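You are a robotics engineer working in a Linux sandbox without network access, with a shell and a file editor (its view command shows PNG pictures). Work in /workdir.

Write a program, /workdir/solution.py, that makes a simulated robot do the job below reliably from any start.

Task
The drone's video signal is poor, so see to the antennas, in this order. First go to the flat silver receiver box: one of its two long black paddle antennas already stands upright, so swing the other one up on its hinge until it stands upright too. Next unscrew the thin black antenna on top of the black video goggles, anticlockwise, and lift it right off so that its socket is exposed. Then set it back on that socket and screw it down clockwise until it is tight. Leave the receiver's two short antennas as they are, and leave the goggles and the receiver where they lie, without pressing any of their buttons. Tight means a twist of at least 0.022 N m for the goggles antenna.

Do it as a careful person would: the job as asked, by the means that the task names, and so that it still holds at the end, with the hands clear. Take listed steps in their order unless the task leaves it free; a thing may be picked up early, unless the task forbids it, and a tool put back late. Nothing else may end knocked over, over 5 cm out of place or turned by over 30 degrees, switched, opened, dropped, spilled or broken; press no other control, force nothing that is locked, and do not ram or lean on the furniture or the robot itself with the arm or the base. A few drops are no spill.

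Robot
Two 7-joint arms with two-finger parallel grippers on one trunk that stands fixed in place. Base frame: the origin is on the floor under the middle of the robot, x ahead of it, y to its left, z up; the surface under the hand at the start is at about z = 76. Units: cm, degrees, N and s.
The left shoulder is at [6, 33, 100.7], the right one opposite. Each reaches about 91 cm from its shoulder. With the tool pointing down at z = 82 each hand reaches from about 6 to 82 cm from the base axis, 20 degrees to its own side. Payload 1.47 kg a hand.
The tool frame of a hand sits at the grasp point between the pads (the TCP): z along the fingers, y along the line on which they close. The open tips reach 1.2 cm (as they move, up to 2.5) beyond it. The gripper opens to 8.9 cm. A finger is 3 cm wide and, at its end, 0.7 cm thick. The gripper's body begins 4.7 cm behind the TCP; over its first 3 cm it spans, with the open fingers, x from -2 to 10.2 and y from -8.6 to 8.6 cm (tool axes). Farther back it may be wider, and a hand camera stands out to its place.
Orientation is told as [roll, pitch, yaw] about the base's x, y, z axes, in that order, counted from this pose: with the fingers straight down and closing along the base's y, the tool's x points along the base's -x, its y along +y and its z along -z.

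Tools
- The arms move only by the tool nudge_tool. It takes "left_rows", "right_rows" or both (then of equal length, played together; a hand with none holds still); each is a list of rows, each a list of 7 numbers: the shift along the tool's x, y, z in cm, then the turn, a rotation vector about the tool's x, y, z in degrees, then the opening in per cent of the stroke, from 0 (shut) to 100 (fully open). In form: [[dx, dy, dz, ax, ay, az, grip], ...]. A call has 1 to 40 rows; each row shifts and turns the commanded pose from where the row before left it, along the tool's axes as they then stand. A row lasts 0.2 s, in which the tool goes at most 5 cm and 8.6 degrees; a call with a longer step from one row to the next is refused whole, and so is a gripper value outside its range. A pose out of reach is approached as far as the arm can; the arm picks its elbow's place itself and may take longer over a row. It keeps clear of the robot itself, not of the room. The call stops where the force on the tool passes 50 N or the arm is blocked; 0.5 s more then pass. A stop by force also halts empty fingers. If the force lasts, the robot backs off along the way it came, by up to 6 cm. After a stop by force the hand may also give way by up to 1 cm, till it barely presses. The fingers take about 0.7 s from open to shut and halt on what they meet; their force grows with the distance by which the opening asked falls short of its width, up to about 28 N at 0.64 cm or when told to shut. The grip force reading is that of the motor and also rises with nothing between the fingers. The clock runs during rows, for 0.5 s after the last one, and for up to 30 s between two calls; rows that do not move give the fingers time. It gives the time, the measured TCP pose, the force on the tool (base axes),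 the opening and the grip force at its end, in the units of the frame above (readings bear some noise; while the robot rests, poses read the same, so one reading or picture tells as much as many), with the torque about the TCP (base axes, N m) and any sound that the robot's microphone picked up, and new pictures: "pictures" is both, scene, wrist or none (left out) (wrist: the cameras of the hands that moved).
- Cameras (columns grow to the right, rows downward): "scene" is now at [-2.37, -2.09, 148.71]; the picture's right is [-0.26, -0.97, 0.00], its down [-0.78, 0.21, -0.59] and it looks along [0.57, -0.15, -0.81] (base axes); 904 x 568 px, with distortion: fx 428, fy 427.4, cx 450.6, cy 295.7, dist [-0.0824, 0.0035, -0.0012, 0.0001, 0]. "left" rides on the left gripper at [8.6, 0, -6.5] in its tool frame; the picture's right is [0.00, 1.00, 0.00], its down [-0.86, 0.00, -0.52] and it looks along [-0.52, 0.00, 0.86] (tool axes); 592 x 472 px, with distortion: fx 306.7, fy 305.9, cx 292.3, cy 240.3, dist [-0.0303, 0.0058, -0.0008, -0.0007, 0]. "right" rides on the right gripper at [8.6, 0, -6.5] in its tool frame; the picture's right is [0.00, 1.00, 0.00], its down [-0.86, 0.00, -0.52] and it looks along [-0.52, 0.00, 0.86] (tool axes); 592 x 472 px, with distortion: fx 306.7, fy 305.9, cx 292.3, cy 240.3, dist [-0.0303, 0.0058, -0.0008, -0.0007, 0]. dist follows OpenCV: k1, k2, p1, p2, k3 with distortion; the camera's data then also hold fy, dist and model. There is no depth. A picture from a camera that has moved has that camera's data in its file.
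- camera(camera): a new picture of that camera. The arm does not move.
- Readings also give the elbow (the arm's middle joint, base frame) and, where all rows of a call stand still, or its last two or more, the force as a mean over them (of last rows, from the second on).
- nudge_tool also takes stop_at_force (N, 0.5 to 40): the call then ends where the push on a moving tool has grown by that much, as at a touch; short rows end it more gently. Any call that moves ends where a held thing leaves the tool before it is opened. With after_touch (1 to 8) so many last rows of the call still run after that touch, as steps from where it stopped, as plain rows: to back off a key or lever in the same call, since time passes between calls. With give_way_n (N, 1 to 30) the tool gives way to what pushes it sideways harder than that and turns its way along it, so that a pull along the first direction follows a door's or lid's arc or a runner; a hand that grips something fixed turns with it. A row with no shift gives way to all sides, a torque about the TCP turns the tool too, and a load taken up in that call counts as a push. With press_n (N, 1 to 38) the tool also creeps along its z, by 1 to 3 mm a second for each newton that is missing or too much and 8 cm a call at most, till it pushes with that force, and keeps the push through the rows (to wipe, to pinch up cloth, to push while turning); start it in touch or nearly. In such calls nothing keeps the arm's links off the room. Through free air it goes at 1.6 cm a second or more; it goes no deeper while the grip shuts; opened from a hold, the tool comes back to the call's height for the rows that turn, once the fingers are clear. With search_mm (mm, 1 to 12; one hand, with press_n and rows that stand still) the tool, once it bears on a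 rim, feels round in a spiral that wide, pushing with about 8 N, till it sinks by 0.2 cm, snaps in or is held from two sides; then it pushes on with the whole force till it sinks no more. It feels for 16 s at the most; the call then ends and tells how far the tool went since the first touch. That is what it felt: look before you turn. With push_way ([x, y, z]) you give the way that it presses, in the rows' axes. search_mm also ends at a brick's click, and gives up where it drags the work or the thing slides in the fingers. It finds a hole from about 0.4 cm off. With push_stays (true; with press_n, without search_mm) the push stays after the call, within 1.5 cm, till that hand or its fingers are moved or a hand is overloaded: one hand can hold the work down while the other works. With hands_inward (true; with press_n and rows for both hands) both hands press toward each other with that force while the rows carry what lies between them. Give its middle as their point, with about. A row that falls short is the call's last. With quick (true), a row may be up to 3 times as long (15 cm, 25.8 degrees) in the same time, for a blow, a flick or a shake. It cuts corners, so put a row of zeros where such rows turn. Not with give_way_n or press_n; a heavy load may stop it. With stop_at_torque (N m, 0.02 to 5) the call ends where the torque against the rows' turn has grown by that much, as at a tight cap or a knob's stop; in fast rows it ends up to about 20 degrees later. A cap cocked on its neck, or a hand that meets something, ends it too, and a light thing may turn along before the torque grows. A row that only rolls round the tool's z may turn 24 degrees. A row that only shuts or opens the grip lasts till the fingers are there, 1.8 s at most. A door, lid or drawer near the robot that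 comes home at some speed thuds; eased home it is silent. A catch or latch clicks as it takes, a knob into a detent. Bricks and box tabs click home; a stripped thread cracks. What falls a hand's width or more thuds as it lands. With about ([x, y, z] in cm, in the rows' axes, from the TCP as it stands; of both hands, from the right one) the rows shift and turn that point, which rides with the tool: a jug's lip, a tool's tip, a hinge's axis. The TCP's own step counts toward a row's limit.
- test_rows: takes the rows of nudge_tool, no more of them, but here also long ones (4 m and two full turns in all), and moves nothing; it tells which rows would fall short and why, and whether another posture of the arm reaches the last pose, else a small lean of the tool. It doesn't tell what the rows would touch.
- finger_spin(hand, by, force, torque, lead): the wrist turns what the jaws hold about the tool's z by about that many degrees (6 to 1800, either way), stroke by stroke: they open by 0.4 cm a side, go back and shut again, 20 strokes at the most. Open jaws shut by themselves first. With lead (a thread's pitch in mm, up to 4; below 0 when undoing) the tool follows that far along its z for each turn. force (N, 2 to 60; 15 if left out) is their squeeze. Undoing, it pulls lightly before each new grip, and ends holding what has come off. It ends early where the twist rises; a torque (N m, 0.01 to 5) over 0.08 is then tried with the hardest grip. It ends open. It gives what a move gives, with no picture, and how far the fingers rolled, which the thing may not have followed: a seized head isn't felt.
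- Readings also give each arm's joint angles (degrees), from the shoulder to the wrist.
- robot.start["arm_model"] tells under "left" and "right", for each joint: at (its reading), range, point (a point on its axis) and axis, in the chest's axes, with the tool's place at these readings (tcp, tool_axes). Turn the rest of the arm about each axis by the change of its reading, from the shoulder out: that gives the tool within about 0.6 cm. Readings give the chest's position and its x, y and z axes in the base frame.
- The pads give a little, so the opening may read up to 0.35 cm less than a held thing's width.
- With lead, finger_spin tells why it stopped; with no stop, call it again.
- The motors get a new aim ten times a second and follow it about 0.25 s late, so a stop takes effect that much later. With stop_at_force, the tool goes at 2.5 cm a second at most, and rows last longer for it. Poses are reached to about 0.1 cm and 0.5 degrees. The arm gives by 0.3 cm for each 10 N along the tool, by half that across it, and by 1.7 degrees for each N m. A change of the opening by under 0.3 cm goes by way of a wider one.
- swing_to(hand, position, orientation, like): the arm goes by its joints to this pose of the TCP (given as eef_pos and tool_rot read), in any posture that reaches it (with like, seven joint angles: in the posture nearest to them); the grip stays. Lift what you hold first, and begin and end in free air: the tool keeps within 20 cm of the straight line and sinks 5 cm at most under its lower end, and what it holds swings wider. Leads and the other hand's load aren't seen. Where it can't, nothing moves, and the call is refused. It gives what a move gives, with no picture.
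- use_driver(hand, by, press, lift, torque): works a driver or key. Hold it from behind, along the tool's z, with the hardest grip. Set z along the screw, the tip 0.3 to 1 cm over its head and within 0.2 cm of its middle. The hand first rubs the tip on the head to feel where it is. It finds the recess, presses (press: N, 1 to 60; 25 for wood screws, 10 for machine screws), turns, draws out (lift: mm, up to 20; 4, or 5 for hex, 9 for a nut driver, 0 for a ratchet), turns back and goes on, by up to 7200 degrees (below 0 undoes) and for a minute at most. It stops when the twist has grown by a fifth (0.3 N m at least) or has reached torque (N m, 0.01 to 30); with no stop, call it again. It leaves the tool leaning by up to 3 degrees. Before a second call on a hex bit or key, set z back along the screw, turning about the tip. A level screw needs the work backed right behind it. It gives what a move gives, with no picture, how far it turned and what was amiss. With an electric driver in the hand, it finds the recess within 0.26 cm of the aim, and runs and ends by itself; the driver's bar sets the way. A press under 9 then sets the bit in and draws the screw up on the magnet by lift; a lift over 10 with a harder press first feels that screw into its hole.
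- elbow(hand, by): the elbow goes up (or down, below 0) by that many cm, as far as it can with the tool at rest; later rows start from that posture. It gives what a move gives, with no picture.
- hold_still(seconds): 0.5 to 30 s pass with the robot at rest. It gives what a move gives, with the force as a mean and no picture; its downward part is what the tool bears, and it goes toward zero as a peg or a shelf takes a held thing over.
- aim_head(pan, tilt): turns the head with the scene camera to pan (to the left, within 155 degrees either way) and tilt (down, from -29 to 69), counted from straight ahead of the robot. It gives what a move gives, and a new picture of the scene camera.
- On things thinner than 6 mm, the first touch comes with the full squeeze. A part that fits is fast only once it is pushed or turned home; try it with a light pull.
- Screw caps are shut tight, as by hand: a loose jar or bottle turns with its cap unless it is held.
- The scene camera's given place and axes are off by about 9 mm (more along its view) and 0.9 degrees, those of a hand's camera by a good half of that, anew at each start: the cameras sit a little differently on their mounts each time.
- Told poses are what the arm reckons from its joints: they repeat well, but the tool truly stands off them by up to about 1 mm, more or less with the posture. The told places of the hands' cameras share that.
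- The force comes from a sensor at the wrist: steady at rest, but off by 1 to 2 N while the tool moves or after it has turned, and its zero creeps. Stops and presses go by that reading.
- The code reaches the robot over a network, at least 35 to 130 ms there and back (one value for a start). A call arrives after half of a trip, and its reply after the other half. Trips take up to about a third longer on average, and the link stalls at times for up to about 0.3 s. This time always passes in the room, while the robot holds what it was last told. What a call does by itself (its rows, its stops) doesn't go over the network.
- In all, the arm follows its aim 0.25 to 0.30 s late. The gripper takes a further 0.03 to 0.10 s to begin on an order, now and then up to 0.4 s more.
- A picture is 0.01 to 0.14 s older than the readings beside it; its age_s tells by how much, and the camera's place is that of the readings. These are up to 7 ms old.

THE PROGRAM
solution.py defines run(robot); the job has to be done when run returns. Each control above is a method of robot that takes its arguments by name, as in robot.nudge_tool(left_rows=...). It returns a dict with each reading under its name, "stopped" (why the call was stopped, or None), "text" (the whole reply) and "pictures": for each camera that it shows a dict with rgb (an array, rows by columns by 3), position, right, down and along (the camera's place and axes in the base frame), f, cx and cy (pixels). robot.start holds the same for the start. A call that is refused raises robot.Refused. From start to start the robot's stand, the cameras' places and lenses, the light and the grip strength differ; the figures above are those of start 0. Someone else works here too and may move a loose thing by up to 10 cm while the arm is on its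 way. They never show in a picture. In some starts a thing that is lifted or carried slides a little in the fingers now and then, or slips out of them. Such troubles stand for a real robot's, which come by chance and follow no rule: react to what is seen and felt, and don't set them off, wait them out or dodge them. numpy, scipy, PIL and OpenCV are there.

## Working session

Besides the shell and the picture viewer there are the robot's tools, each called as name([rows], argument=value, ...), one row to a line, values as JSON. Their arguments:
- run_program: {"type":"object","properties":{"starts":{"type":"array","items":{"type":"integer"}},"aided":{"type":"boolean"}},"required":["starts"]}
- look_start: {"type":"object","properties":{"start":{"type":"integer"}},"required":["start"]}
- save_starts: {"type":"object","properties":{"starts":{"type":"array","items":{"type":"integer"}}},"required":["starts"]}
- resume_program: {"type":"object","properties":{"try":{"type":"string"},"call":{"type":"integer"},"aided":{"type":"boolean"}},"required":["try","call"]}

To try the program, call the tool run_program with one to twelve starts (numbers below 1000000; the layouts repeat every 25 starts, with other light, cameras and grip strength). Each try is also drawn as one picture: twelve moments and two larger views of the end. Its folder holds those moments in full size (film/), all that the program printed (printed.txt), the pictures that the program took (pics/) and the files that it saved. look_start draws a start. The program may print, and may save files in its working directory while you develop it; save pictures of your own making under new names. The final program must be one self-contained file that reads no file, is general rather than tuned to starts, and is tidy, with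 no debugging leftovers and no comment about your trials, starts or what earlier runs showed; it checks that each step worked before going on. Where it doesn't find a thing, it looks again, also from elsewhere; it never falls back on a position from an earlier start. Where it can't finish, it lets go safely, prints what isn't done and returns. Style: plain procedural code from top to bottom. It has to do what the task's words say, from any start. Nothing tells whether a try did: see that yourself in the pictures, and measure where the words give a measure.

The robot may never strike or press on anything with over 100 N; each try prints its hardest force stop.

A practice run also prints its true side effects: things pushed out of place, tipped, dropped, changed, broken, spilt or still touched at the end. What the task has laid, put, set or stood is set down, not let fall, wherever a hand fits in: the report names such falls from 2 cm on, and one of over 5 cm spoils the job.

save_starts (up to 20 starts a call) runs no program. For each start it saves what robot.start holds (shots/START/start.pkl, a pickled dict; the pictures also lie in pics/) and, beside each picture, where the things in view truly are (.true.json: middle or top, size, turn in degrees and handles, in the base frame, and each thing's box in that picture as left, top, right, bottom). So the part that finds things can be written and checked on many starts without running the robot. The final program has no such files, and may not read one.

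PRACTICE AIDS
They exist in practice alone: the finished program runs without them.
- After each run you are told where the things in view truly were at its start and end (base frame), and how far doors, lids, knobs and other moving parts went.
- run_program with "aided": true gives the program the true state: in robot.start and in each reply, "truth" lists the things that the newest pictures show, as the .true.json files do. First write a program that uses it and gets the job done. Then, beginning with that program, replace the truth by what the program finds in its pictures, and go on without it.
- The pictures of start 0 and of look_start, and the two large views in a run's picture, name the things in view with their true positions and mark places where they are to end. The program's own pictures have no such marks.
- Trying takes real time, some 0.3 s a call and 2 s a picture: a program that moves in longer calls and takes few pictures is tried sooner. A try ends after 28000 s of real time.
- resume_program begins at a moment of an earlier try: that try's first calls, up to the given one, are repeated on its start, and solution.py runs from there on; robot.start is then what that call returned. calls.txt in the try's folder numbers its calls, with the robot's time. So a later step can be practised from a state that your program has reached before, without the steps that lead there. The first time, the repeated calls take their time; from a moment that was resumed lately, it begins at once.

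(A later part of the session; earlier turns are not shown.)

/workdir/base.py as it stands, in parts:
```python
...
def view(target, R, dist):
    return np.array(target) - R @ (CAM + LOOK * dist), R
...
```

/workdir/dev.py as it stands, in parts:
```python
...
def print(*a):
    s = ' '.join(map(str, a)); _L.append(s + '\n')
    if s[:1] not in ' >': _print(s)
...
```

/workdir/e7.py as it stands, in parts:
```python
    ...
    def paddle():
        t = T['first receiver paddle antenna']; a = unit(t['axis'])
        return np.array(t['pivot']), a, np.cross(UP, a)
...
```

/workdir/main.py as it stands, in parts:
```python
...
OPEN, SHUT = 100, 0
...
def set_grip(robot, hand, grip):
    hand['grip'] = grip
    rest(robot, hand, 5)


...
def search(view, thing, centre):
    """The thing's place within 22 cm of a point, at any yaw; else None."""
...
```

View /workdir/runs/024_start41/film.png

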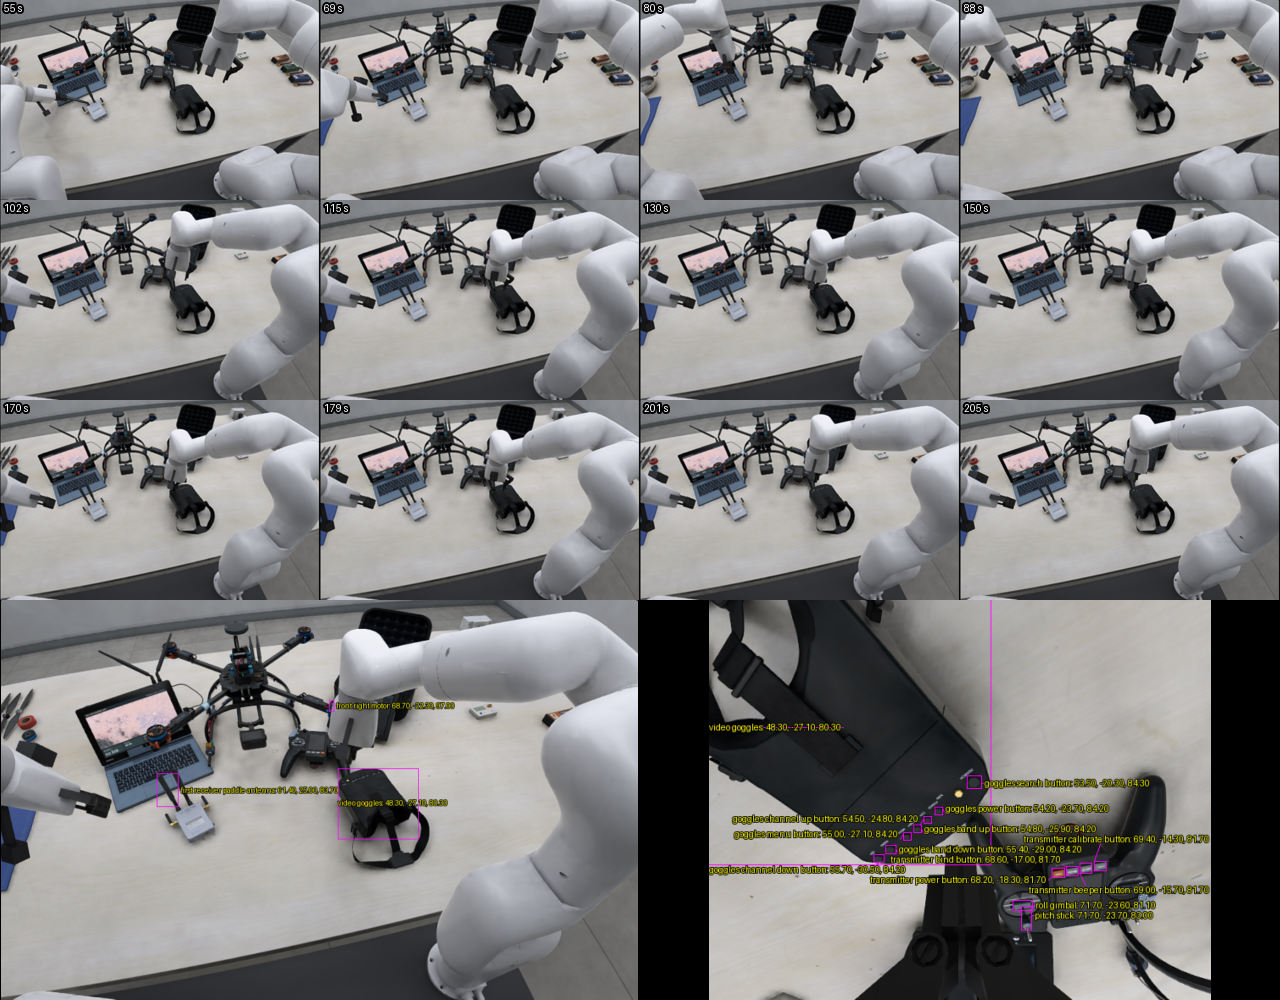

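```bash
cd /workdir && cat > fault.py <<'EOF'


# ---- injected faults
_done = set()
def _once(k):
    if k in _done: return False
    _done.add(k); print('FAULT', k); return True
_survey = survey
def survey(robot, hand, thing):
    p = _survey(robot, hand, thing); print('survey', thing['name'], p)
    return p + [-4, -5, 0] if _once('moved after survey ' + thing['name']) else p
_swing = swing_up
def swing_up(robot, hand, paddle, azimuth, end):
    if _once('moved before swing'): paddle = dict(paddle, hinge=paddle['hinge'] + [-5, 2, 0])
    print('swing', end); return _swing(robot, hand, paddle, azimuth, end)
_track = track; _state = {}
def track(view, thing, place):
    p = _track(view, thing, place)
    if _state.get('setting'):
        if _once('goggles lost while antenna is off'): return None
        if p is not None and abs(view['pose'][0][2] - 94.34) < 0.5 and _once('missed socket'): return p + [-0.9, 0, 0]
    return p
_set = set_on_socket
def set_on_socket(robot, hand, screw):
    _state['setting'] = True; _set(robot, hand, screw); _state['setting'] = False; print('set at', hand['goal'][0])
_sd = screw_down
def screw_down(*a):
    r = _sd(*a); print('screw_down', r); return r
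EOF
cat main.py fault.py dev.py > solution.py
```

```text
(no output)
```

run_program(starts=[27,33], aided=true)

```text
start 27: the program ran to its end; ended at 461 s after 303 calls; force stops 0; side effects: none; picture: runs/025_start27/film.png
truly, at the start (base frame, cm): first receiver paddle antenna middle [63.6, 26.1, 78.7], turned to 13.7 degrees (shut 14.0, open 90.0); video goggles middle [48.1, -32.3, 80.3], turned -79.0 degrees; goggles antenna middle [54.1, -26.6, 88.5], turned -79.0 degrees; goggles search button middle [53.4, -25.5, 84.3], slid to -0.0 (shut 0.0, open 0.1); front right motor middle [68.7, -27.3, 97.0], turned to -0.0 degrees (shut 0.0, open 360.0); goggles band down button middle [55.3, -34.2, 84.2], slid to -0.0 (shut 0.0, open 0.1); goggles channel down button middle [55.6, -35.7, 84.2], slid to -0.0 (shut 0.0, open 0.1); goggles top strap middle [37.6, -34.0, 80.2], its own corners [[39.8, -34.6, 84.3], [39.7, -32.2, 84.3], [34.7, -33.6, 76.3], [35.2, -35.9, 76.3]], 61% lying open; camera record button middle [65.9, -2.3, 90.6], slid to -0.0 (shut 0.0, open 0.1); first goggles side strap middle [34.6, -26.2, 77.7], its own corners [[40.1, -25.1, 79.5], [38.8, -25.2, 81.6], [30.7, -31.9, 76.3], [33.1, -31.9, 76.3]], 59% lying open; action camera middle [68.1, -4.3, 90.1], turned -90.0 degrees; transmitter power button middle [68.2, -23.3, 81.7], slid to -0.0 (shut 0.0, open 0.1); transmitter bind button middle [68.6, -22.0, 81.7], slid to -0.0 (shut 0.0, open 0.1); transmitter beeper button middle [69.0, -20.7, 81.7], slid to -0.0 (shut 0.0, open 0.1); transmitter calibrate button middle [69.4, -19.3, 81.7], slid to -0.0 (shut 0.0, open 0.1); goggles head pad middle [32.7, -34.9, 76.3], turned -87.0 degrees
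truly, at the end (base frame, cm): first receiver paddle antenna middle [61.4, 19.6, 83.7], turned to 90.0 degrees (shut 14.0, open 90.0); video goggles middle [48.2, -32.0, 80.3], turned -78.0 degrees; goggles antenna middle [53.1, -26.1, 88.5], turned 45.0 degrees; goggles top strap middle [37.7, -33.8, 80.2], its own corners [[39.9, -34.4, 84.3], [39.8, -32.0, 84.3], [34.7, -33.4, 76.3], [35.3, -35.8, 76.3]], 62% lying open; goggles search button middle [53.3, -25.1, 84.3], slid to -0.0 (shut 0.0, open 0.1); goggles power button middle [54.1, -28.5, 84.2], slid to -0.0 (shut 0.0, open 0.1); goggles channel up button middle [54.4, -29.6, 84.2], slid to -0.0 (shut 0.0, open 0.1); first goggles side strap middle [34.6, -26.1, 77.7], its own corners [[40.1, -24.9, 79.5], [38.8, -24.9, 81.6], [30.7, -31.9, 76.3], [33.1, -31.8, 76.3]], 61% lying open; goggles head pad middle [32.8, -34.8, 76.3], turned -85.0 degrees; front right motor middle [68.7, -27.3, 97.0], turned to -0.0 degrees (shut 0.0, open 360.0); second goggles side strap middle [37.6, -42.0, 77.4], its own corners [[42.3, -42.5, 81.5], [43.6, -41.5, 79.8], [33.7, -37.6, 76.3], [31.4, -38.2, 76.3]], 75% lying open; front left motor middle [68.7, 18.7, 97.0], turned to -0.0 degrees (shut 0.0, open 360.0); second receiver paddle antenna middle [62.7, 16.5, 83.9], turned to 90.0 degrees (shut 13.0, open 90.0); first receiver stub antenna middle [56.7, 21.4, 77.2], turned to -0.0 degrees (shut 0.0, open 90.0); video receiver middle [55.9, 15.2, 77.0], turned -68.0 degrees; transmitter power button middle [68.2, -23.3, 81.7], slid to -0.0 (shut 0.0, open 0.1)
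truly, parts that move: first receiver paddle antenna turns from 14 (shut) to 90 (open) degrees: 13.7 at the start, 13.7 to 90 on the way, 90 at the end; goggles search button slides from 0 (shut) to 1 (open) mm: -0 at the start, -0 to -0 on the way, -0 at the end; front right motor turns from 0 (shut) to 360 (open) degrees: -0 at the start, -0 to -0 on the way, -0 at the end; goggles band down button slides from 0 (shut) to 1 (open) mm: -0 at the start, -0 to -0 on the way, -0 at the end; goggles channel down button slides from 0 (shut) to 1 (open) mm: -0 at the start, -0 to -0 on the way, -0 at the end; camera record button slides from 0 (shut) to 1 (open) mm: -0 at the start, -0 to -0 on the way, -0 at the end; transmitter power button slides from 0 (shut) to 1 (open) mm: -0 at the start, -0 to -0 on the way, -0 at the end; transmitter bind button slides from 0 (shut) to 1 (open) mm: -0 at the start, -0 to -0 on the way, -0 at the end
survey receiver [62.2  18.55 25.64]
FAULT moved after survey receiver
survey receiver [62.16 18.53 25.67]
FAULT moved before swing
swing 91
swing 92
survey goggles [ 53.78 -27.16  10.99]
FAULT moved after survey goggles
survey goggles [ 53.77 -27.14  11.09]
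FAULT goggles lost while antenna is off
survey goggles [ 53.27 -26.62  11.76]
FAULT missed socket
survey goggles [ 53.28 -26.59  11.78]
set at [ 53.48 -26.57  88.37]
The antenna is tight at 0.040 N m.
screw_down True

start 33: the program ran to its end; ended at 446 s after 306 calls; force stops 0; side effects: none; picture: runs/025_start33/film.png
truly, at the start (base frame, cm): first receiver paddle antenna middle [68.6, 31.1, 78.7], turned to 13.7 degrees (shut 14.0, open 90.0); video goggles middle [53.1, -27.3, 80.3], turned -79.0 degrees; goggles antenna middle [59.1, -21.6, 88.5], turned -79.0 degrees; first goggles side strap middle [39.6, -21.2, 77.7], its own corners [[45.1, -20.1, 79.5], [43.8, -20.2, 81.6], [35.7, -26.9, 76.3], [38.1, -26.9, 76.3]], 59% lying open; goggles top strap middle [42.6, -29.0, 80.2], its own corners [[44.8, -29.6, 84.3], [44.7, -27.2, 84.3], [39.7, -28.6, 76.3], [40.2, -30.9, 76.3]], 61% lying open; goggles search button middle [58.4, -20.5, 84.3], slid to -0.0 (shut 0.0, open 0.1); goggles head pad middle [37.7, -29.9, 76.3], turned -87.0 degrees; second goggles side strap middle [42.4, -37.1, 77.4], its own corners [[47.1, -37.7, 81.5], [48.5, -36.7, 79.8], [38.5, -32.7, 76.3], [36.2, -33.2, 76.3]], 76% lying open; front right motor middle [73.7, -22.3, 97.0], turned to -0.0 degrees (shut 0.0, open 360.0); camera record button middle [70.9, 2.7, 90.6], slid to -0.0 (shut 0.0, open 0.1); camera power button middle [73.1, -2.7, 90.6], slid to -0.0 (shut 0.0, open 0.1); action camera middle [73.1, 0.7, 90.1], turned -90.0 degrees
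truly, at the end (base frame, cm): first receiver paddle antenna middle [66.4, 24.5, 83.7], turned to 90.0 degrees (shut 14.0, open 90.0); video goggles middle [53.1, -27.2, 80.3], turned -80.0 degrees; goggles top strap middle [42.6, -28.9, 80.2], its own corners [[44.8, -29.4, 84.3], [44.7, -27.0, 84.3], [39.7, -28.6, 76.3], [40.2, -30.9, 76.3]], 62% lying open; goggles antenna middle [58.2, -21.4, 88.5], turned 43.0 degrees; goggles head pad middle [37.7, -29.9, 76.3], turned -87.0 degrees; first goggles side strap middle [39.7, -21.2, 77.7], its own corners [[45.2, -19.9, 79.5], [43.9, -19.9, 81.6], [35.7, -26.9, 76.3], [38.1, -26.9, 76.3]], 59% lying open; second goggles side strap middle [42.4, -37.1, 77.4], its own corners [[47.0, -37.6, 81.4], [48.4, -36.6, 79.8], [38.5, -32.7, 76.3], [36.2, -33.2, 76.3]], 76% lying open; goggles search button middle [58.5, -20.5, 84.3], slid to -0.0 (shut 0.0, open 0.1); front left motor middle [73.7, 23.7, 97.0], turned to -0.0 degrees (shut 0.0, open 360.0); front right motor middle [73.7, -22.3, 97.0], turned to -0.0 degrees (shut 0.0, open 360.0); first receiver stub antenna middle [61.8, 26.4, 77.2], turned to -0.0 degrees (shut 0.0, open 90.0); second receiver paddle antenna middle [67.7, 21.4, 83.9], turned to 90.0 degrees (shut 13.0, open 90.0); video receiver middle [60.9, 20.2, 77.0], turned -68.0 degrees; second receiver stub antenna middle [66.1, 16.6, 77.2], turned to -0.0 degrees (shut 0.0, open 90.0)
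truly, parts that move: first receiver paddle antenna turns from 14 (shut) to 90 (open) degrees: 13.7 at the start, 13.7 to 90 on the way, 90 at the end; goggles search button slides from 0 (shut) to 1 (open) mm: -0 at the start, -0 to -0 on the way, -0 at the end; front right motor turns from 0 (shut) to 360 (open) degrees: -0 at the start, -0 to -0 on the way, -0 at the end; camera record button slides from 0 (shut) to 1 (open) mm: -0 at the start, -0 to -0 on the way, -0 at the end; camera power button slides from 0 (shut) to 1 (open) mm: -0 at the start, -0 to -0 on the way, -0 at the end; goggles band down button slides from 0 (shut) to 1 (open) mm: -0 at the start, -0 to -0 on the way, -0 at the end; goggles channel down button slides from 0 (shut) to 1 (open) mm: -0 at the start, -0 to -0 on the way, -0 at the end; front left motor turns from 0 (shut) to 360 (open) degrees: -0 at the start, -0 to -0 on the way, -0 at the end
survey receiver [67.11 23.71 25.55]
FAULT moved after survey receiver
survey receiver [67.17 23.65 25.58]
FAULT moved before swing
swing 91
swing 92
survey goggles [ 58.36 -21.78  10.87]
FAULT moved after survey goggles
survey goggles [ 58.37 -21.8   10.87]
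FAULT goggles lost while antenna is off
survey goggles [ 58.25 -21.56  12.18]
FAULT missed socket
survey goggles [ 58.25 -21.58  12.25]
set at [ 58.36 -21.58  88.68]
The antenna is tight at 0.048 N m.
screw_down True
```

```bash
cd /workdir && cat > fault2.py <<'EOF'


# ---- injected faults
_state = dict(n=0, off=np.zeros(3))
_gp = grip_pose
def grip_pose(screw, rise=0.0):
    p, a = _gp(screw, rise); return p + _state['off'], a
_set = set_on_socket
def set_on_socket(robot, hand, screw):
    _state['n'] += 1
    if _state['n'] == 1:
        if screw['place'][0] > 56:
            print('FAULT drop'); set_grip(robot, hand, 13); set_grip(robot, hand, SHUT)
        else:
            print('FAULT miss'); _state['off'] = np.array([-1.0, 0, 0])
    _set(robot, hand, screw); _state['off'] = np.zeros(3); print('set at', hand['goal'][0])
_sd = screw_down
def screw_down(*a):
    r = _sd(*a); print('screw_down', r); return r
EOF
cat main.py fault2.py dev.py > solution.py
```

```text
(no output)
```

run_program(starts=[27,33], aided=true)

```text
start 27: the program ran to its end; ended at 408 s after 290 calls; force stops 0; side effects: none; picture: runs/026_start27/film.png
truly, at the start (base frame, cm): first receiver paddle antenna middle [63.6, 26.1, 78.7], turned to 13.7 degrees (shut 14.0, open 90.0); video goggles middle [48.1, -32.3, 80.3], turned -79.0 degrees; goggles antenna middle [54.1, -26.6, 88.5], turned -79.0 degrees; goggles search button middle [53.4, -25.5, 84.3], slid to -0.0 (shut 0.0, open 0.1); front right motor middle [68.7, -27.3, 97.0], turned to -0.0 degrees (shut 0.0, open 360.0); goggles band down button middle [55.3, -34.2, 84.2], slid to -0.0 (shut 0.0, open 0.1); goggles channel down button middle [55.6, -35.7, 84.2], slid to -0.0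 (shut 0.0, open 0.1); goggles top strap middle [37.6, -34.0, 80.2], its own corners [[39.8, -34.6, 84.3], [39.7, -32.2, 84.3], [34.7, -33.6, 76.3], [35.2, -35.9, 76.3]], 61% lying open; camera record button middle [65.9, -2.3, 90.6], slid to -0.0 (shut 0.0, open 0.1); first goggles side strap middle [34.6, -26.2, 77.7], its own corners [[40.1, -25.1, 79.5], [38.8, -25.2, 81.6], [30.7, -31.9, 76.3], [33.1, -31.9, 76.3]], 59% lying open; action camera middle [68.1, -4.3, 90.1], turned -90.0 degrees; transmitter power button middle [68.2, -23.3, 81.7], slid to -0.0 (shut 0.0, open 0.1); transmitter bind button middle [68.6, -22.0, 81.7], slid to -0.0 (shut 0.0, open 0.1); transmitter beeper button middle [69.0, -20.7, 81.7], slid to -0.0 (shut 0.0, open 0.1); transmitter calibrate button middle [69.4, -19.3, 81.7], slid to -0.0 (shut 0.0, open 0.1); goggles head pad middle [32.7, -34.9, 76.3], turned -87.0 degrees
truly, at the end (base frame, cm): first receiver paddle antenna middle [61.4, 19.8, 83.7], turned to 88.7 degrees (shut 14.0, open 90.0); video goggles middle [48.3, -31.9, 80.3], turned -80.0 degrees; goggles antenna middle [53.4, -26.2, 88.5], turned 46.0 degrees; goggles top strap middle [37.7, -33.5, 80.2], its own corners [[39.9, -34.1, 84.3], [39.9, -31.7, 84.3], [34.8, -33.3, 76.3], [35.4, -35.6, 76.3]], 62% lying open; goggles search button middle [53.7, -25.3, 84.3], slid to -0.0 (shut 0.0, open 0.1); goggles power button middle [54.4, -28.7, 84.2], slid to -0.0 (shut 0.0, open 0.1); first goggles side strap middle [34.8, -26.1, 77.7], its own corners [[40.5, -24.6, 79.5], [39.2, -24.6, 81.5], [30.7, -31.8, 76.3], [33.1, -31.8, 76.3]], 60% lying open; goggles head pad middle [32.8, -34.7, 76.3], turned -83.0 degrees; front right motor middle [68.7, -27.3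, 97.0], turned to -0.0 degrees (shut 0.0, open 360.0); second goggles side strap middle [37.9, -42.0, 77.4], its own corners [[42.0, -42.2, 81.5], [43.4, -41.3, 79.8], [33.9, -37.5, 76.3], [31.5, -38.1, 76.3]], 77% lying open; front left motor middle [68.7, 18.7, 97.0], turned to -0.0 degrees (shut 0.0, open 360.0); first receiver stub antenna middle [56.8, 21.4, 77.2], turned to -0.0 degrees (shut 0.0, open 90.0); second receiver paddle antenna middle [62.7, 16.5, 83.9], turned to 90.0 degrees (shut 13.0, open 90.0); video receiver middle [55.9, 15.3, 77.0], turned -68.0 degrees; transmitter power button middle [68.2, -23.3, 81.7], slid to -0.0 (shut 0.0, open 0.1); transmitter bind button middle [68.6, -22.0, 81.7], slid to -0.0 (shut 0.0, open 0.1)
truly, parts that move: first receiver paddle antenna turns from 14 (shut) to 90 (open) degrees: 13.7 at the start, 13.7 to 88.7 on the way, 88.7 at the end; goggles search button slides from 0 (shut) to 1 (open) mm: -0 at the start, -0 to -0 on the way, -0 at the end; front right motor turns from 0 (shut) to 360 (open) degrees: -0 at the start, -0 to -0 on the way, -0 at the end; goggles band down button slides from 0 (shut) to 1 (open) mm: -0 at the start, -0 to -0 on the way, -0 at the end; goggles channel down button slides from 0 (shut) to 1 (open) mm: -0 at the start, -0 to -0 on the way, -0 at the end; camera record button slides from 0 (shut) to 1 (open) mm: -0 at the start, -0 to -0 on the way, -0 at the end; transmitter power button slides from 0 (shut) to 1 (open) mm: -0 at the start, -0 to -0 on the way, -0 at the end; transmitter bind button slides from 0 (shut) to 1 (open) mm: -0 at the start, -0 to -0 on the way, -0 at the end
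FAULT miss
set at [ 52.67 -26.62  87.87]
screw_down False
set at [ 53.77 -26.7   88.36]
The antenna is tight at 0.031 N m.
screw_down True

start 33: the program ran to its end; ended at 206 s after 125 calls; force stops 0; side effects: goggles antenna tipped; picture: runs/026_start33/film.png
truly, at the start (base frame, cm): first receiver paddle antenna middle [68.6, 31.1, 78.7], turned to 13.7 degrees (shut 14.0, open 90.0); video goggles middle [53.1, -27.3, 80.3], turned -79.0 degrees; goggles antenna middle [59.1, -21.6, 88.5], turned -79.0 degrees; first goggles side strap middle [39.6, -21.2, 77.7], its own corners [[45.1, -20.1, 79.5], [43.8, -20.2, 81.6], [35.7, -26.9, 76.3], [38.1, -26.9, 76.3]], 59% lying open; goggles top strap middle [42.6, -29.0, 80.2], its own corners [[44.8, -29.6, 84.3], [44.7, -27.2, 84.3], [39.7, -28.6, 76.3], [40.2, -30.9, 76.3]], 61% lying open; goggles search button middle [58.4, -20.5, 84.3], slid to -0.0 (shut 0.0, open 0.1); goggles head pad middle [37.7, -29.9, 76.3], turned -87.0 degrees; second goggles side strap middle [42.4, -37.1, 77.4], its own corners [[47.1, -37.7, 81.5], [48.5, -36.7, 79.8], [38.5, -32.7, 76.3], [36.2, -33.2, 76.3]], 76% lying open; front right motor middle [73.7, -22.3, 97.0], turned to -0.0 degrees (shut 0.0, open 360.0); camera record button middle [70.9, 2.7, 90.6], slid to -0.0 (shut 0.0, open 0.1); camera power button middle [73.1, -2.7, 90.6], slid to -0.0 (shut 0.0, open 0.1); action camera middle [73.1, 0.7, 90.1], turned -90.0 degrees
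truly, at the end (base frame, cm): first receiver paddle antenna middle [66.3, 24.8, 83.7], turned to 89.7 degrees (shut 14.0, open 90.0); video goggles middle [53.1, -27.1, 80.3], turned -78.0 degrees; goggles top strap middle [42.6, -29.0, 80.2], its own corners [[44.9, -29.6, 84.3], [44.8, -27.2, 84.3], [39.7, -28.6, 76.3], [40.2, -30.9, 76.3]], 61% lying open; goggles head pad middle [37.7, -29.9, 76.3], turned -87.0 degrees; first goggles side strap middle [39.6, -21.2, 77.7], its own corners [[45.0, -20.1, 79.5], [43.7, -20.1, 81.6], [35.7, -26.9, 76.3], [38.1, -26.9, 76.3]], 61% lying open; second goggles side strap middle [42.5, -37.1, 77.4], its own corners [[47.3, -37.6, 81.5], [48.7, -36.6, 79.8], [38.5, -32.7, 76.3], [36.2, -33.2, 76.3]], 75% lying open; goggles band down button middle [60.3, -28.9, 84.2], slid to -0.0 (shut 0.0, open 0.1); goggles search button middle [58.2, -20.2, 84.3], slid to -0.0 (shut 0.0, open 0.1); goggles channel down button middle [60.6, -30.3, 84.2], slid to -0.0 (shut 0.0, open 0.1); front left motor middle [73.7, 23.7, 97.0], turned to -0.0 degrees (shut 0.0, open 360.0); front right motor middle [73.7, -22.3, 97.0], turned to -0.0 degrees (shut 0.0, open 360.0); first receiver stub antenna middle [61.7, 26.5, 77.2], turned to -0.0 degrees (shut 0.0, open 90.0); second receiver paddle antenna middle [67.7, 21.7, 83.9], turned to 90.0 degrees (shut 13.0, open 90.0); video receiver middle [60.9, 20.4, 77.0], turned -67.0 degrees; second receiver stub antenna middle [66.1, 16.8, 77.2], turned to -0.0 degrees (shut 0.0, open 90.0)
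truly, parts that move: first receiver paddle antenna turns from 14 (shut) to 90 (open) degrees: 13.7 at the start, 13.7 to 89.7 on the way, 89.7 at the end; goggles search button slides from 0 (shut) to 1 (open) mm: -0 at the start, -0 to -0 on the way, -0 at the end; front right motor turns from 0 (shut) to 360 (open) degrees: -0 at the start, -0 to -0 on the way, -0 at the end; camera record button slides from 0 (shut) to 1 (open) mm: -0 at the start, -0 to -0 on the way, -0 at the end; camera power button slides from 0 (shut) to 1 (open) mm: -0 at the start, -0 to -0 on the way, -0 at the end; goggles band down button slides from 0 (shut) to 1 (open) mm: -0 at the start, -0 to -0 on the way, -0 at the end; goggles channel down button slides from 0 (shut) to 1 (open) mm: -0 at the start, -0 to -0 on the way, -0 at the end; front left motor turns from 0 (shut) to 360 (open) degrees: -0 at the start, -0 to -0 on the way, -0 at the end
FAULT drop
Not done: screwing that antenna back on; the antenna slipped out of the fingers.
```

```bash
cd /workdir && cat tw.py; for r in 026_start27 025_start27 025_start33; do echo $r; grep '^  #[0-9]* r ' runs/$r/log.txt | tail -48 | head -46 | python3 -c "
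import sys,re
o=[]
for l in sys.stdin:
    m=re.findall(r'\[([^\]]*)\]',l); t=re.search(r'\] (\S+) w (\S+)',l)
    o.append(f\"{float(m[1].split(',')[2]):.0f}:{float(t.group(1))*1000:.0f}\"+('o' if float(t.group(2))>2 else ''))
print(' '.join(o))"; done
```

```text
import re,sys
run,a,b=sys.argv[1],int(sys.argv[2]),int(sys.argv[3])
o=[]
for l in open(f'/workdir/runs/{run}/log.txt'):
    m=re.match(r'\s+#(\d+) r (\d+) \[(.*?)\] \[(.*?)\] \[(.*?)\] (\S+) w (\S+)',l)
    if m and a<=int(m[1])<=b: o.append(f"{round(float(m[6])*100)}"+('o' if float(m[7])>2 else ''))
print(' '.join(o))
026_start27
-128:10 -130:-10 -132:0 -134:10 -136:0 -138:0 -140:0 -142:0 -144:0 -146:10 -148:0 -150:10 -152:0 -154:10 -156:0 -158:0 -160:0 -162:0 -164:-10 -166:10 -168:10 -170:0 -172:10 -174:10 -176:10 -178:0 180:-10 178:10 176:10 174:10 172:10 170:20 168:30 166:20 164:20 162:30 160:30 158:40 156:40 154:40 152:40 152:0o 152:10o 152:0o 152:10o 152:10o
025_start27
-130:0 -132:0 -134:-10 -136:-10 -138:-10 -140:0 -142:0 -144:10 -146:-10 -148:10 -150:0 -152:0 -154:0 -156:0 -158:10 -160:0 -162:0 -164:0 -166:0 -168:10 -170:0 -172:0 -174:0 -176:10 -178:-10 180:0 178:-10 176:0 174:10 172:20 170:10 168:0 166:20 164:30 162:30 160:20 158:30 156:40 154:30 152:30 150:70 150:10o 150:0o 150:0o 150:0o 150:0o
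025_start33
-136:10 -138:-10 -140:10 -142:0 -144:10 -146:0 -148:0 -150:10 -152:0 -154:10 -156:-10 -158:10 -160:10 -162:0 -164:0 -166:0 -168:0 -170:0 -172:10 -174:10 -176:0 -178:0 -180:10 178:0 176:0 174:10 172:10 170:10 168:10 166:20 164:30 162:30 160:20 158:40 156:30 154:20 152:40 150:40 148:30 146:30 144:100 144:0o 144:0o 144:0o 144:0o 144:0o
```

```bash
cd /workdir && cp main.py solution.py && python3 - <<'EOF'
import ast,re
s=open('solution.py').read(); t=ast.parse(s)
names=[n.name for n in t.body if isinstance(n,ast.FunctionDef)]+[x.id for n in t.body if isinstance(n,ast.Assign) for tg in n.targets for x in ast.walk(tg) if isinstance(x,ast.Name)]
print('unused:',[n for n in names if len(re.findall(r'\b%s\b'%n,s))<2], 'longest line',max(map(len,s.split('\n'))), [w for w in ('truth','open(','pickle','FAULT') if w in s])
EOF
```

```text
unused: ['run'] longest line 116 []
```

run_program(starts=[145,246,347,448,549,650,751,852,953,1054,1155,1256])

```text
start 145: the program ran to its end; ended at 354 s after 247 calls; force stops 0; side effects: none; picture: runs/027_start145/film.png
truly, at the start (base frame, cm): first receiver paddle antenna middle [63.6, 26.1, 78.7], turned to 13.7 degrees (shut 14.0, open 90.0); video goggles middle [48.1, -32.3, 80.3], turned -79.0 degrees; goggles antenna middle [54.1, -26.6, 88.5], turned -79.0 degrees; goggles search button middle [53.4, -25.5, 84.3], slid to -0.0 (shut 0.0, open 0.1); front left motor middle [68.7, 18.7, 97.0], turned to -0.0 degrees (shut 0.0, open 360.0); goggles power button middle [54.1, -28.8, 84.2], slid to -0.0 (shut 0.0, open 0.1); second receiver paddle antenna middle [62.7, 17.0, 83.9], turned to 90.0 degrees (shut 13.0, open 90.0); first receiver stub antenna middle [56.7, 21.8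, 77.2], turned to -0.0 degrees (shut 0.0, open 90.0); goggles channel up button middle [54.4, -30.0, 84.2], slid to -0.0 (shut 0.0, open 0.1); video receiver middle [56.0, 15.6, 77.0], turned -66.0 degrees; goggles band up button middle [54.7, -31.1, 84.2], slid to -0.0 (shut 0.0, open 0.1); camera record button middle [65.9, -2.3, 90.6], slid to -0.0 (shut 0.0, open 0.1); camera power button middle [68.1, -7.7, 90.6], slid to -0.0 (shut 0.0, open 0.1); goggles menu button middle [54.9, -32.2, 84.2], slid to -0.0 (shut 0.0, open 0.1); receiver power switch middle [52.9, 10.0, 77.1], slid to 0.0 (shut 0.0, open 0.7); first goggles side strap middle [34.6, -26.2, 77.7], its own corners [[40.1, -25.1, 79.5], [38.8, -25.2, 81.6], [30.7, -31.9, 76.3], [33.1, -31.9, 76.3]], 59% lying open
truly, at the end (base frame, cm): first receiver paddle antenna middle [61.5, 19.9, 83.7], turned to 89.2 degrees (shut 14.0, open 90.0); video goggles middle [48.2, -32.0, 80.3], turned -78.0 degrees; goggles antenna middle [53.1, -26.0, 88.5], turned 46.0 degrees; goggles top strap middle [37.7, -33.8, 80.2], its own corners [[40.0, -34.4, 84.3], [39.9, -32.0, 84.3], [34.7, -33.4, 76.3], [35.3, -35.7, 76.3]], 61% lying open; goggles search button middle [53.4, -25.1, 84.3], slid to -0.0 (shut 0.0, open 0.1); first goggles side strap middle [34.6, -26.1, 77.7], its own corners [[40.2, -24.9, 79.5], [38.9, -25.0, 81.6], [30.7, -31.9, 76.3], [33.1, -31.8, 76.3]], 61% lying open; goggles head pad middle [32.8, -34.8, 76.3], turned -85.0 degrees; front right motor middle [68.7, -27.3, 97.0], turned to -0.0 degrees (shut 0.0, open 360.0); second goggles side strap middle [37.7, -42.0, 77.4], its own corners [[42.4, -42.5, 81.5], [43.7, -41.5, 79.8], [33.7, -37.6, 76.3], [31.4, -38.2, 76.3]], 74%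 lying open; front left motor middle [68.7, 18.7, 97.0], turned to -0.0 degrees (shut 0.0, open 360.0); second receiver paddle antenna middle [62.8, 16.7, 83.9], turned to 90.0 degrees (shut 13.0, open 90.0); first receiver stub antenna middle [56.8, 21.6, 77.2], turned to -0.0 degrees (shut 0.0, open 90.0); video receiver middle [56.0, 15.4, 77.0], turned -67.0 degrees; transmitter power button middle [68.2, -23.3, 81.7], slid to -0.0 (shut 0.0, open 0.1); transmitter bind button middle [68.6, -22.0, 81.7], slid to -0.0 (shut 0.0, open 0.1); transmitter beeper button middle [69.0, -20.7, 81.7], slid to -0.0 (shut 0.0, open 0.1)
truly, parts that move: first receiver paddle antenna turns from 14 (shut) to 90 (open) degrees: 13.7 at the start, 13.7 to 89.2 on the way, 89.2 at the end; goggles search button slides from 0 (shut) to 1 (open) mm: -0 at the start, -0 to -0 on the way, -0 at the end; front left motor turns from 0 (shut) to 360 (open) degrees: -0 at the start, -0 to -0 on the way, -0 at the end; goggles power button slides from 0 (shut) to 1 (open) mm: -0 at the start, -0 to -0 on the way, -0 at the end; second receiver paddle antenna turns from 13 (shut) to 90 (open) degrees: 90 at the start, 90 to 90 on the way, 90 at the end; first receiver stub antenna turns from 0 (shut) to 90 (open) degrees: -0 at the start, -0 to -0 on the way, -0 at the end; goggles channel up button slides from 0 (shut) to 1 (open) mm: -0 at the start, -0 to -0 on the way, -0 at the end; goggles band up button slides from 0 (shut) to 1 (open) mm: -0 at the start, -0 to -0 on the way, -0 at the end
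The antenna is tight at 0.055 N m.

start 246: the program ran to its end; ended at 346 s after 247 calls; force stops 0; side effects: none; picture: runs/027_start246/film.png
truly, at the start (base frame, cm): first receiver paddle antenna middle [68.6, 26.1, 78.7], turned to 13.7 degrees (shut 14.0, open 90.0); video goggles middle [53.1, -32.3, 80.3], turned -79.0 degrees; goggles antenna middle [59.1, -26.6, 88.5], turned -79.0 degrees; goggles search button middle [58.4, -25.5, 84.3], slid to -0.0 (shut 0.0, open 0.1); first goggles side strap middle [39.6, -26.2, 77.7], its own corners [[45.1, -25.1, 79.5], [43.8, -25.2, 81.6], [35.7, -31.9, 76.3], [38.1, -31.9, 76.3]], 59% lying open; goggles top strap middle [42.6, -34.0, 80.2], its own corners [[44.8, -34.6, 84.3], [44.7, -32.2, 84.3], [39.7, -33.6, 76.3], [40.2, -35.9, 76.3]], 61% lying open; goggles band down button middle [60.3, -34.2, 84.2], slid to -0.0 (shut 0.0, open 0.1); goggles channel down button middle [60.6, -35.7, 84.2], slid to -0.0 (shut 0.0, open 0.1); camera record button middle [70.9, -2.3, 90.6], slid to -0.0 (shut 0.0, open 0.1); camera power button middle [73.1, -7.7, 90.6], slid to -0.0 (shut 0.0, open 0.1); goggles head pad middle [37.7, -34.9, 76.3], turned -87.0 degrees; action camera middle [73.1, -4.3, 90.1], turned -90.0 degrees; second goggles side strap middle [42.4, -42.1, 77.4], its own corners [[47.1, -42.7, 81.5], [48.5, -41.7, 79.8], [38.5, -37.7, 76.3], [36.2, -38.2, 76.3]], 76% lying open; transmitter power button middle [73.2, -23.3, 81.7], slid to -0.0 (shut 0.0, open 0.1); transmitter bind button middle [73.6, -22.0, 81.7], slid to -0.0 (shut 0.0, open 0.1); transmitter beeper button middle [74.0, -20.7, 81.7], slid to -0.0 (shut 0.0, open 0.1)
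truly, at the end (base frame, cm): first receiver paddle antenna middle [66.4, 19.8, 83.7], turned to 89.2 degrees (shut 14.0, open 90.0); video goggles middle [53.2, -31.8, 80.3], turned -79.0 degrees; goggles top strap middle [42.7, -33.7, 80.2], its own corners [[45.0, -34.3, 84.3], [44.9, -31.9, 84.3], [39.8, -33.4, 76.3], [40.3, -35.7, 76.3]], 62% lying open; goggles antenna middle [58.2, -25.9, 88.5], turned 46.0 degrees; first goggles side strap middle [39.6, -26.1, 77.7], its own corners [[45.2, -24.8, 79.5], [43.9, -24.8, 81.6], [35.7, -31.9, 76.3], [38.1, -31.8, 76.3]], 61% lying open; goggles head pad middle [37.8, -34.8, 76.3], turned -85.0 degrees; second goggles side strap middle [42.7, -41.9, 77.4], its own corners [[47.4, -42.3, 81.5], [48.7, -41.3, 79.8], [38.7, -37.6, 76.3], [36.4, -38.2, 76.3]], 75% lying open; front right motor middle [73.7, -27.3, 97.0], turned to -0.0 degrees (shut 0.0, open 360.0); front left motor middle [73.7, 18.7, 97.0], turned to -0.0 degrees (shut 0.0, open 360.0); first receiver stub antenna middle [61.8, 21.5, 77.2], turned to -0.0 degrees (shut 0.0, open 90.0); second receiver paddle antenna middle [67.7, 16.6, 83.9], turned to 90.0 degrees (shut 13.0, open 90.0); video receiver middle [60.9, 15.4, 77.0], turned -68.0 degrees; transmitter power button middle [73.2, -23.3, 81.7], slid to -0.0 (shut 0.0, open 0.1); transmitter bind button middle [73.6, -22.0, 81.7], slid to -0.0 (shut 0.0, open 0.1)
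truly, parts that move: first receiver paddle antenna turns from 14 (shut) to 90 (open) degrees: 13.7 at the start, 13.7 to 89.2 on the way, 89.2 at the end; goggles search button slides from 0 (shut) to 1 (open) mm: -0 at the start, -0 to -0 on the way, -0 at the end; goggles band down button slides from 0 (shut) to 1 (open) mm: -0 at the start, -0 to -0 on the way, -0 at the end; goggles channel down button slides from 0 (shut) to 1 (open) mm: -0 at the start, -0 to -0 on the way, -0 at the end; camera record button slides from 0 (shut) to 1 (open) mm: -0 at the start, -0 to -0 on the way, -0 at the end; camera power button slides from 0 (shut) to 1 (open) mm: -0 at the start, -0 to -0 on the way, -0 at the end; transmitter power button slides from 0 (shut) to 1 (open) mm: -0 at the start, -0 to -0 on the way, -0 at the end; transmitter bind button slides from 0 (shut) to 1 (open) mm: -0 at the start, -0 to -0 on the way, -0 at the end
The antenna is tight at 0.059 N m.

start 347: the program ran to its end; ended at 344 s after 250 calls; force stops 0; side effects: none; picture: runs/027_start347/film.png
truly, at the start (base frame, cm): first receiver paddle antenna middle [63.6, 31.1, 78.7], turned to 13.7 degrees (shut 14.0, open 90.0); video goggles middle [48.1, -27.3, 80.3], turned -79.0 degrees; front left motor middle [68.7, 23.7, 97.0], turned to -0.0 degrees (shut 0.0, open 360.0); goggles antenna middle [54.1, -21.6, 88.5], turned -79.0 degrees; goggles search button middle [53.4, -20.5, 84.3], slid to -0.0 (shut 0.0, open 0.1); second receiver paddle antenna middle [62.7, 22.0, 83.9], turned to 90.0 degrees (shut 13.0, open 90.0); goggles power button middle [54.1, -23.8, 84.2], slid to -0.0 (shut 0.0, open 0.1); goggles channel up button middle [54.4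, -25.0, 84.2], slid to -0.0 (shut 0.0, open 0.1); goggles band up button middle [54.7, -26.1, 84.2], slid to -0.0 (shut 0.0, open 0.1); first receiver stub antenna middle [56.7, 26.8, 77.2], turned to -0.0 degrees (shut 0.0, open 90.0); goggles menu button middle [54.9, -27.2, 84.2], slid to -0.0 (shut 0.0, open 0.1); goggles band down button middle [55.3, -29.2, 84.2], slid to -0.0 (shut 0.0, open 0.1); front right motor middle [68.7, -22.3, 97.0], turned to -0.0 degrees (shut 0.0, open 360.0); video receiver middle [56.0, 20.6, 77.0], turned -66.0 degrees; first goggles side strap middle [34.6, -21.2, 77.7], its own corners [[40.1, -20.1, 79.5], [38.8, -20.2, 81.6], [30.7, -26.9, 76.3], [33.1, -26.9, 76.3]], 59% lying open; goggles channel down button middle [55.6, -30.7, 84.2], slid to -0.0 (shut 0.0, open 0.1)
truly, at the end (base frame, cm): first receiver paddle antenna middle [61.5, 24.7, 83.7], turned to 89.1 degrees (shut 14.0, open 90.0); video goggles middle [48.3, -27.0, 80.3], turned -79.0 degrees; goggles antenna middle [53.3, -21.2, 88.5], turned 47.0 degrees; goggles top strap middle [37.7, -28.8, 80.2], its own corners [[40.0, -29.4, 84.3], [39.9, -27.0, 84.3], [34.8, -28.4, 76.3], [35.3, -30.7, 76.3]], 61% lying open; goggles band up button middle [54.9, -25.8, 84.2], slid to -0.0 (shut 0.0, open 0.1); goggles channel up button middle [54.6, -24.7, 84.2], slid to -0.0 (shut 0.0, open 0.1); goggles power button middle [54.3, -23.6, 84.3], slid to -0.0 (shut 0.0, open 0.1); goggles search button middle [53.5, -20.2, 84.3], slid to -0.0 (shut 0.0, open 0.1); second goggles side strap middle [37.7, -37.0, 77.4], its own corners [[42.4, -37.5, 81.5], [43.7, -36.5, 79.8], [33.7, -32.6, 76.3], [31.4, -33.2, 76.3]], 75% lying open; first goggles side strap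 middle [34.7, -21.2, 77.7], its own corners [[40.3, -19.9, 79.5], [39.0, -20.0, 81.6], [30.7, -26.9, 76.3], [33.1, -26.8, 76.3]], 61% lying open; goggles head pad middle [32.8, -29.8, 76.3], turned -85.0 degrees; front left motor middle [68.7, 23.7, 97.0], turned to -0.0 degrees (shut 0.0, open 360.0); front right motor middle [68.7, -22.3, 97.0], turned to -0.0 degrees (shut 0.0, open 360.0); second receiver paddle antenna middle [62.7, 21.5, 83.9], turned to 90.0 degrees (shut 13.0, open 90.0); first receiver stub antenna middle [56.8, 26.5, 77.2], turned to -0.0 degrees (shut 0.0, open 90.0); video receiver middle [55.9, 20.3, 77.0], turned -68.0 degrees
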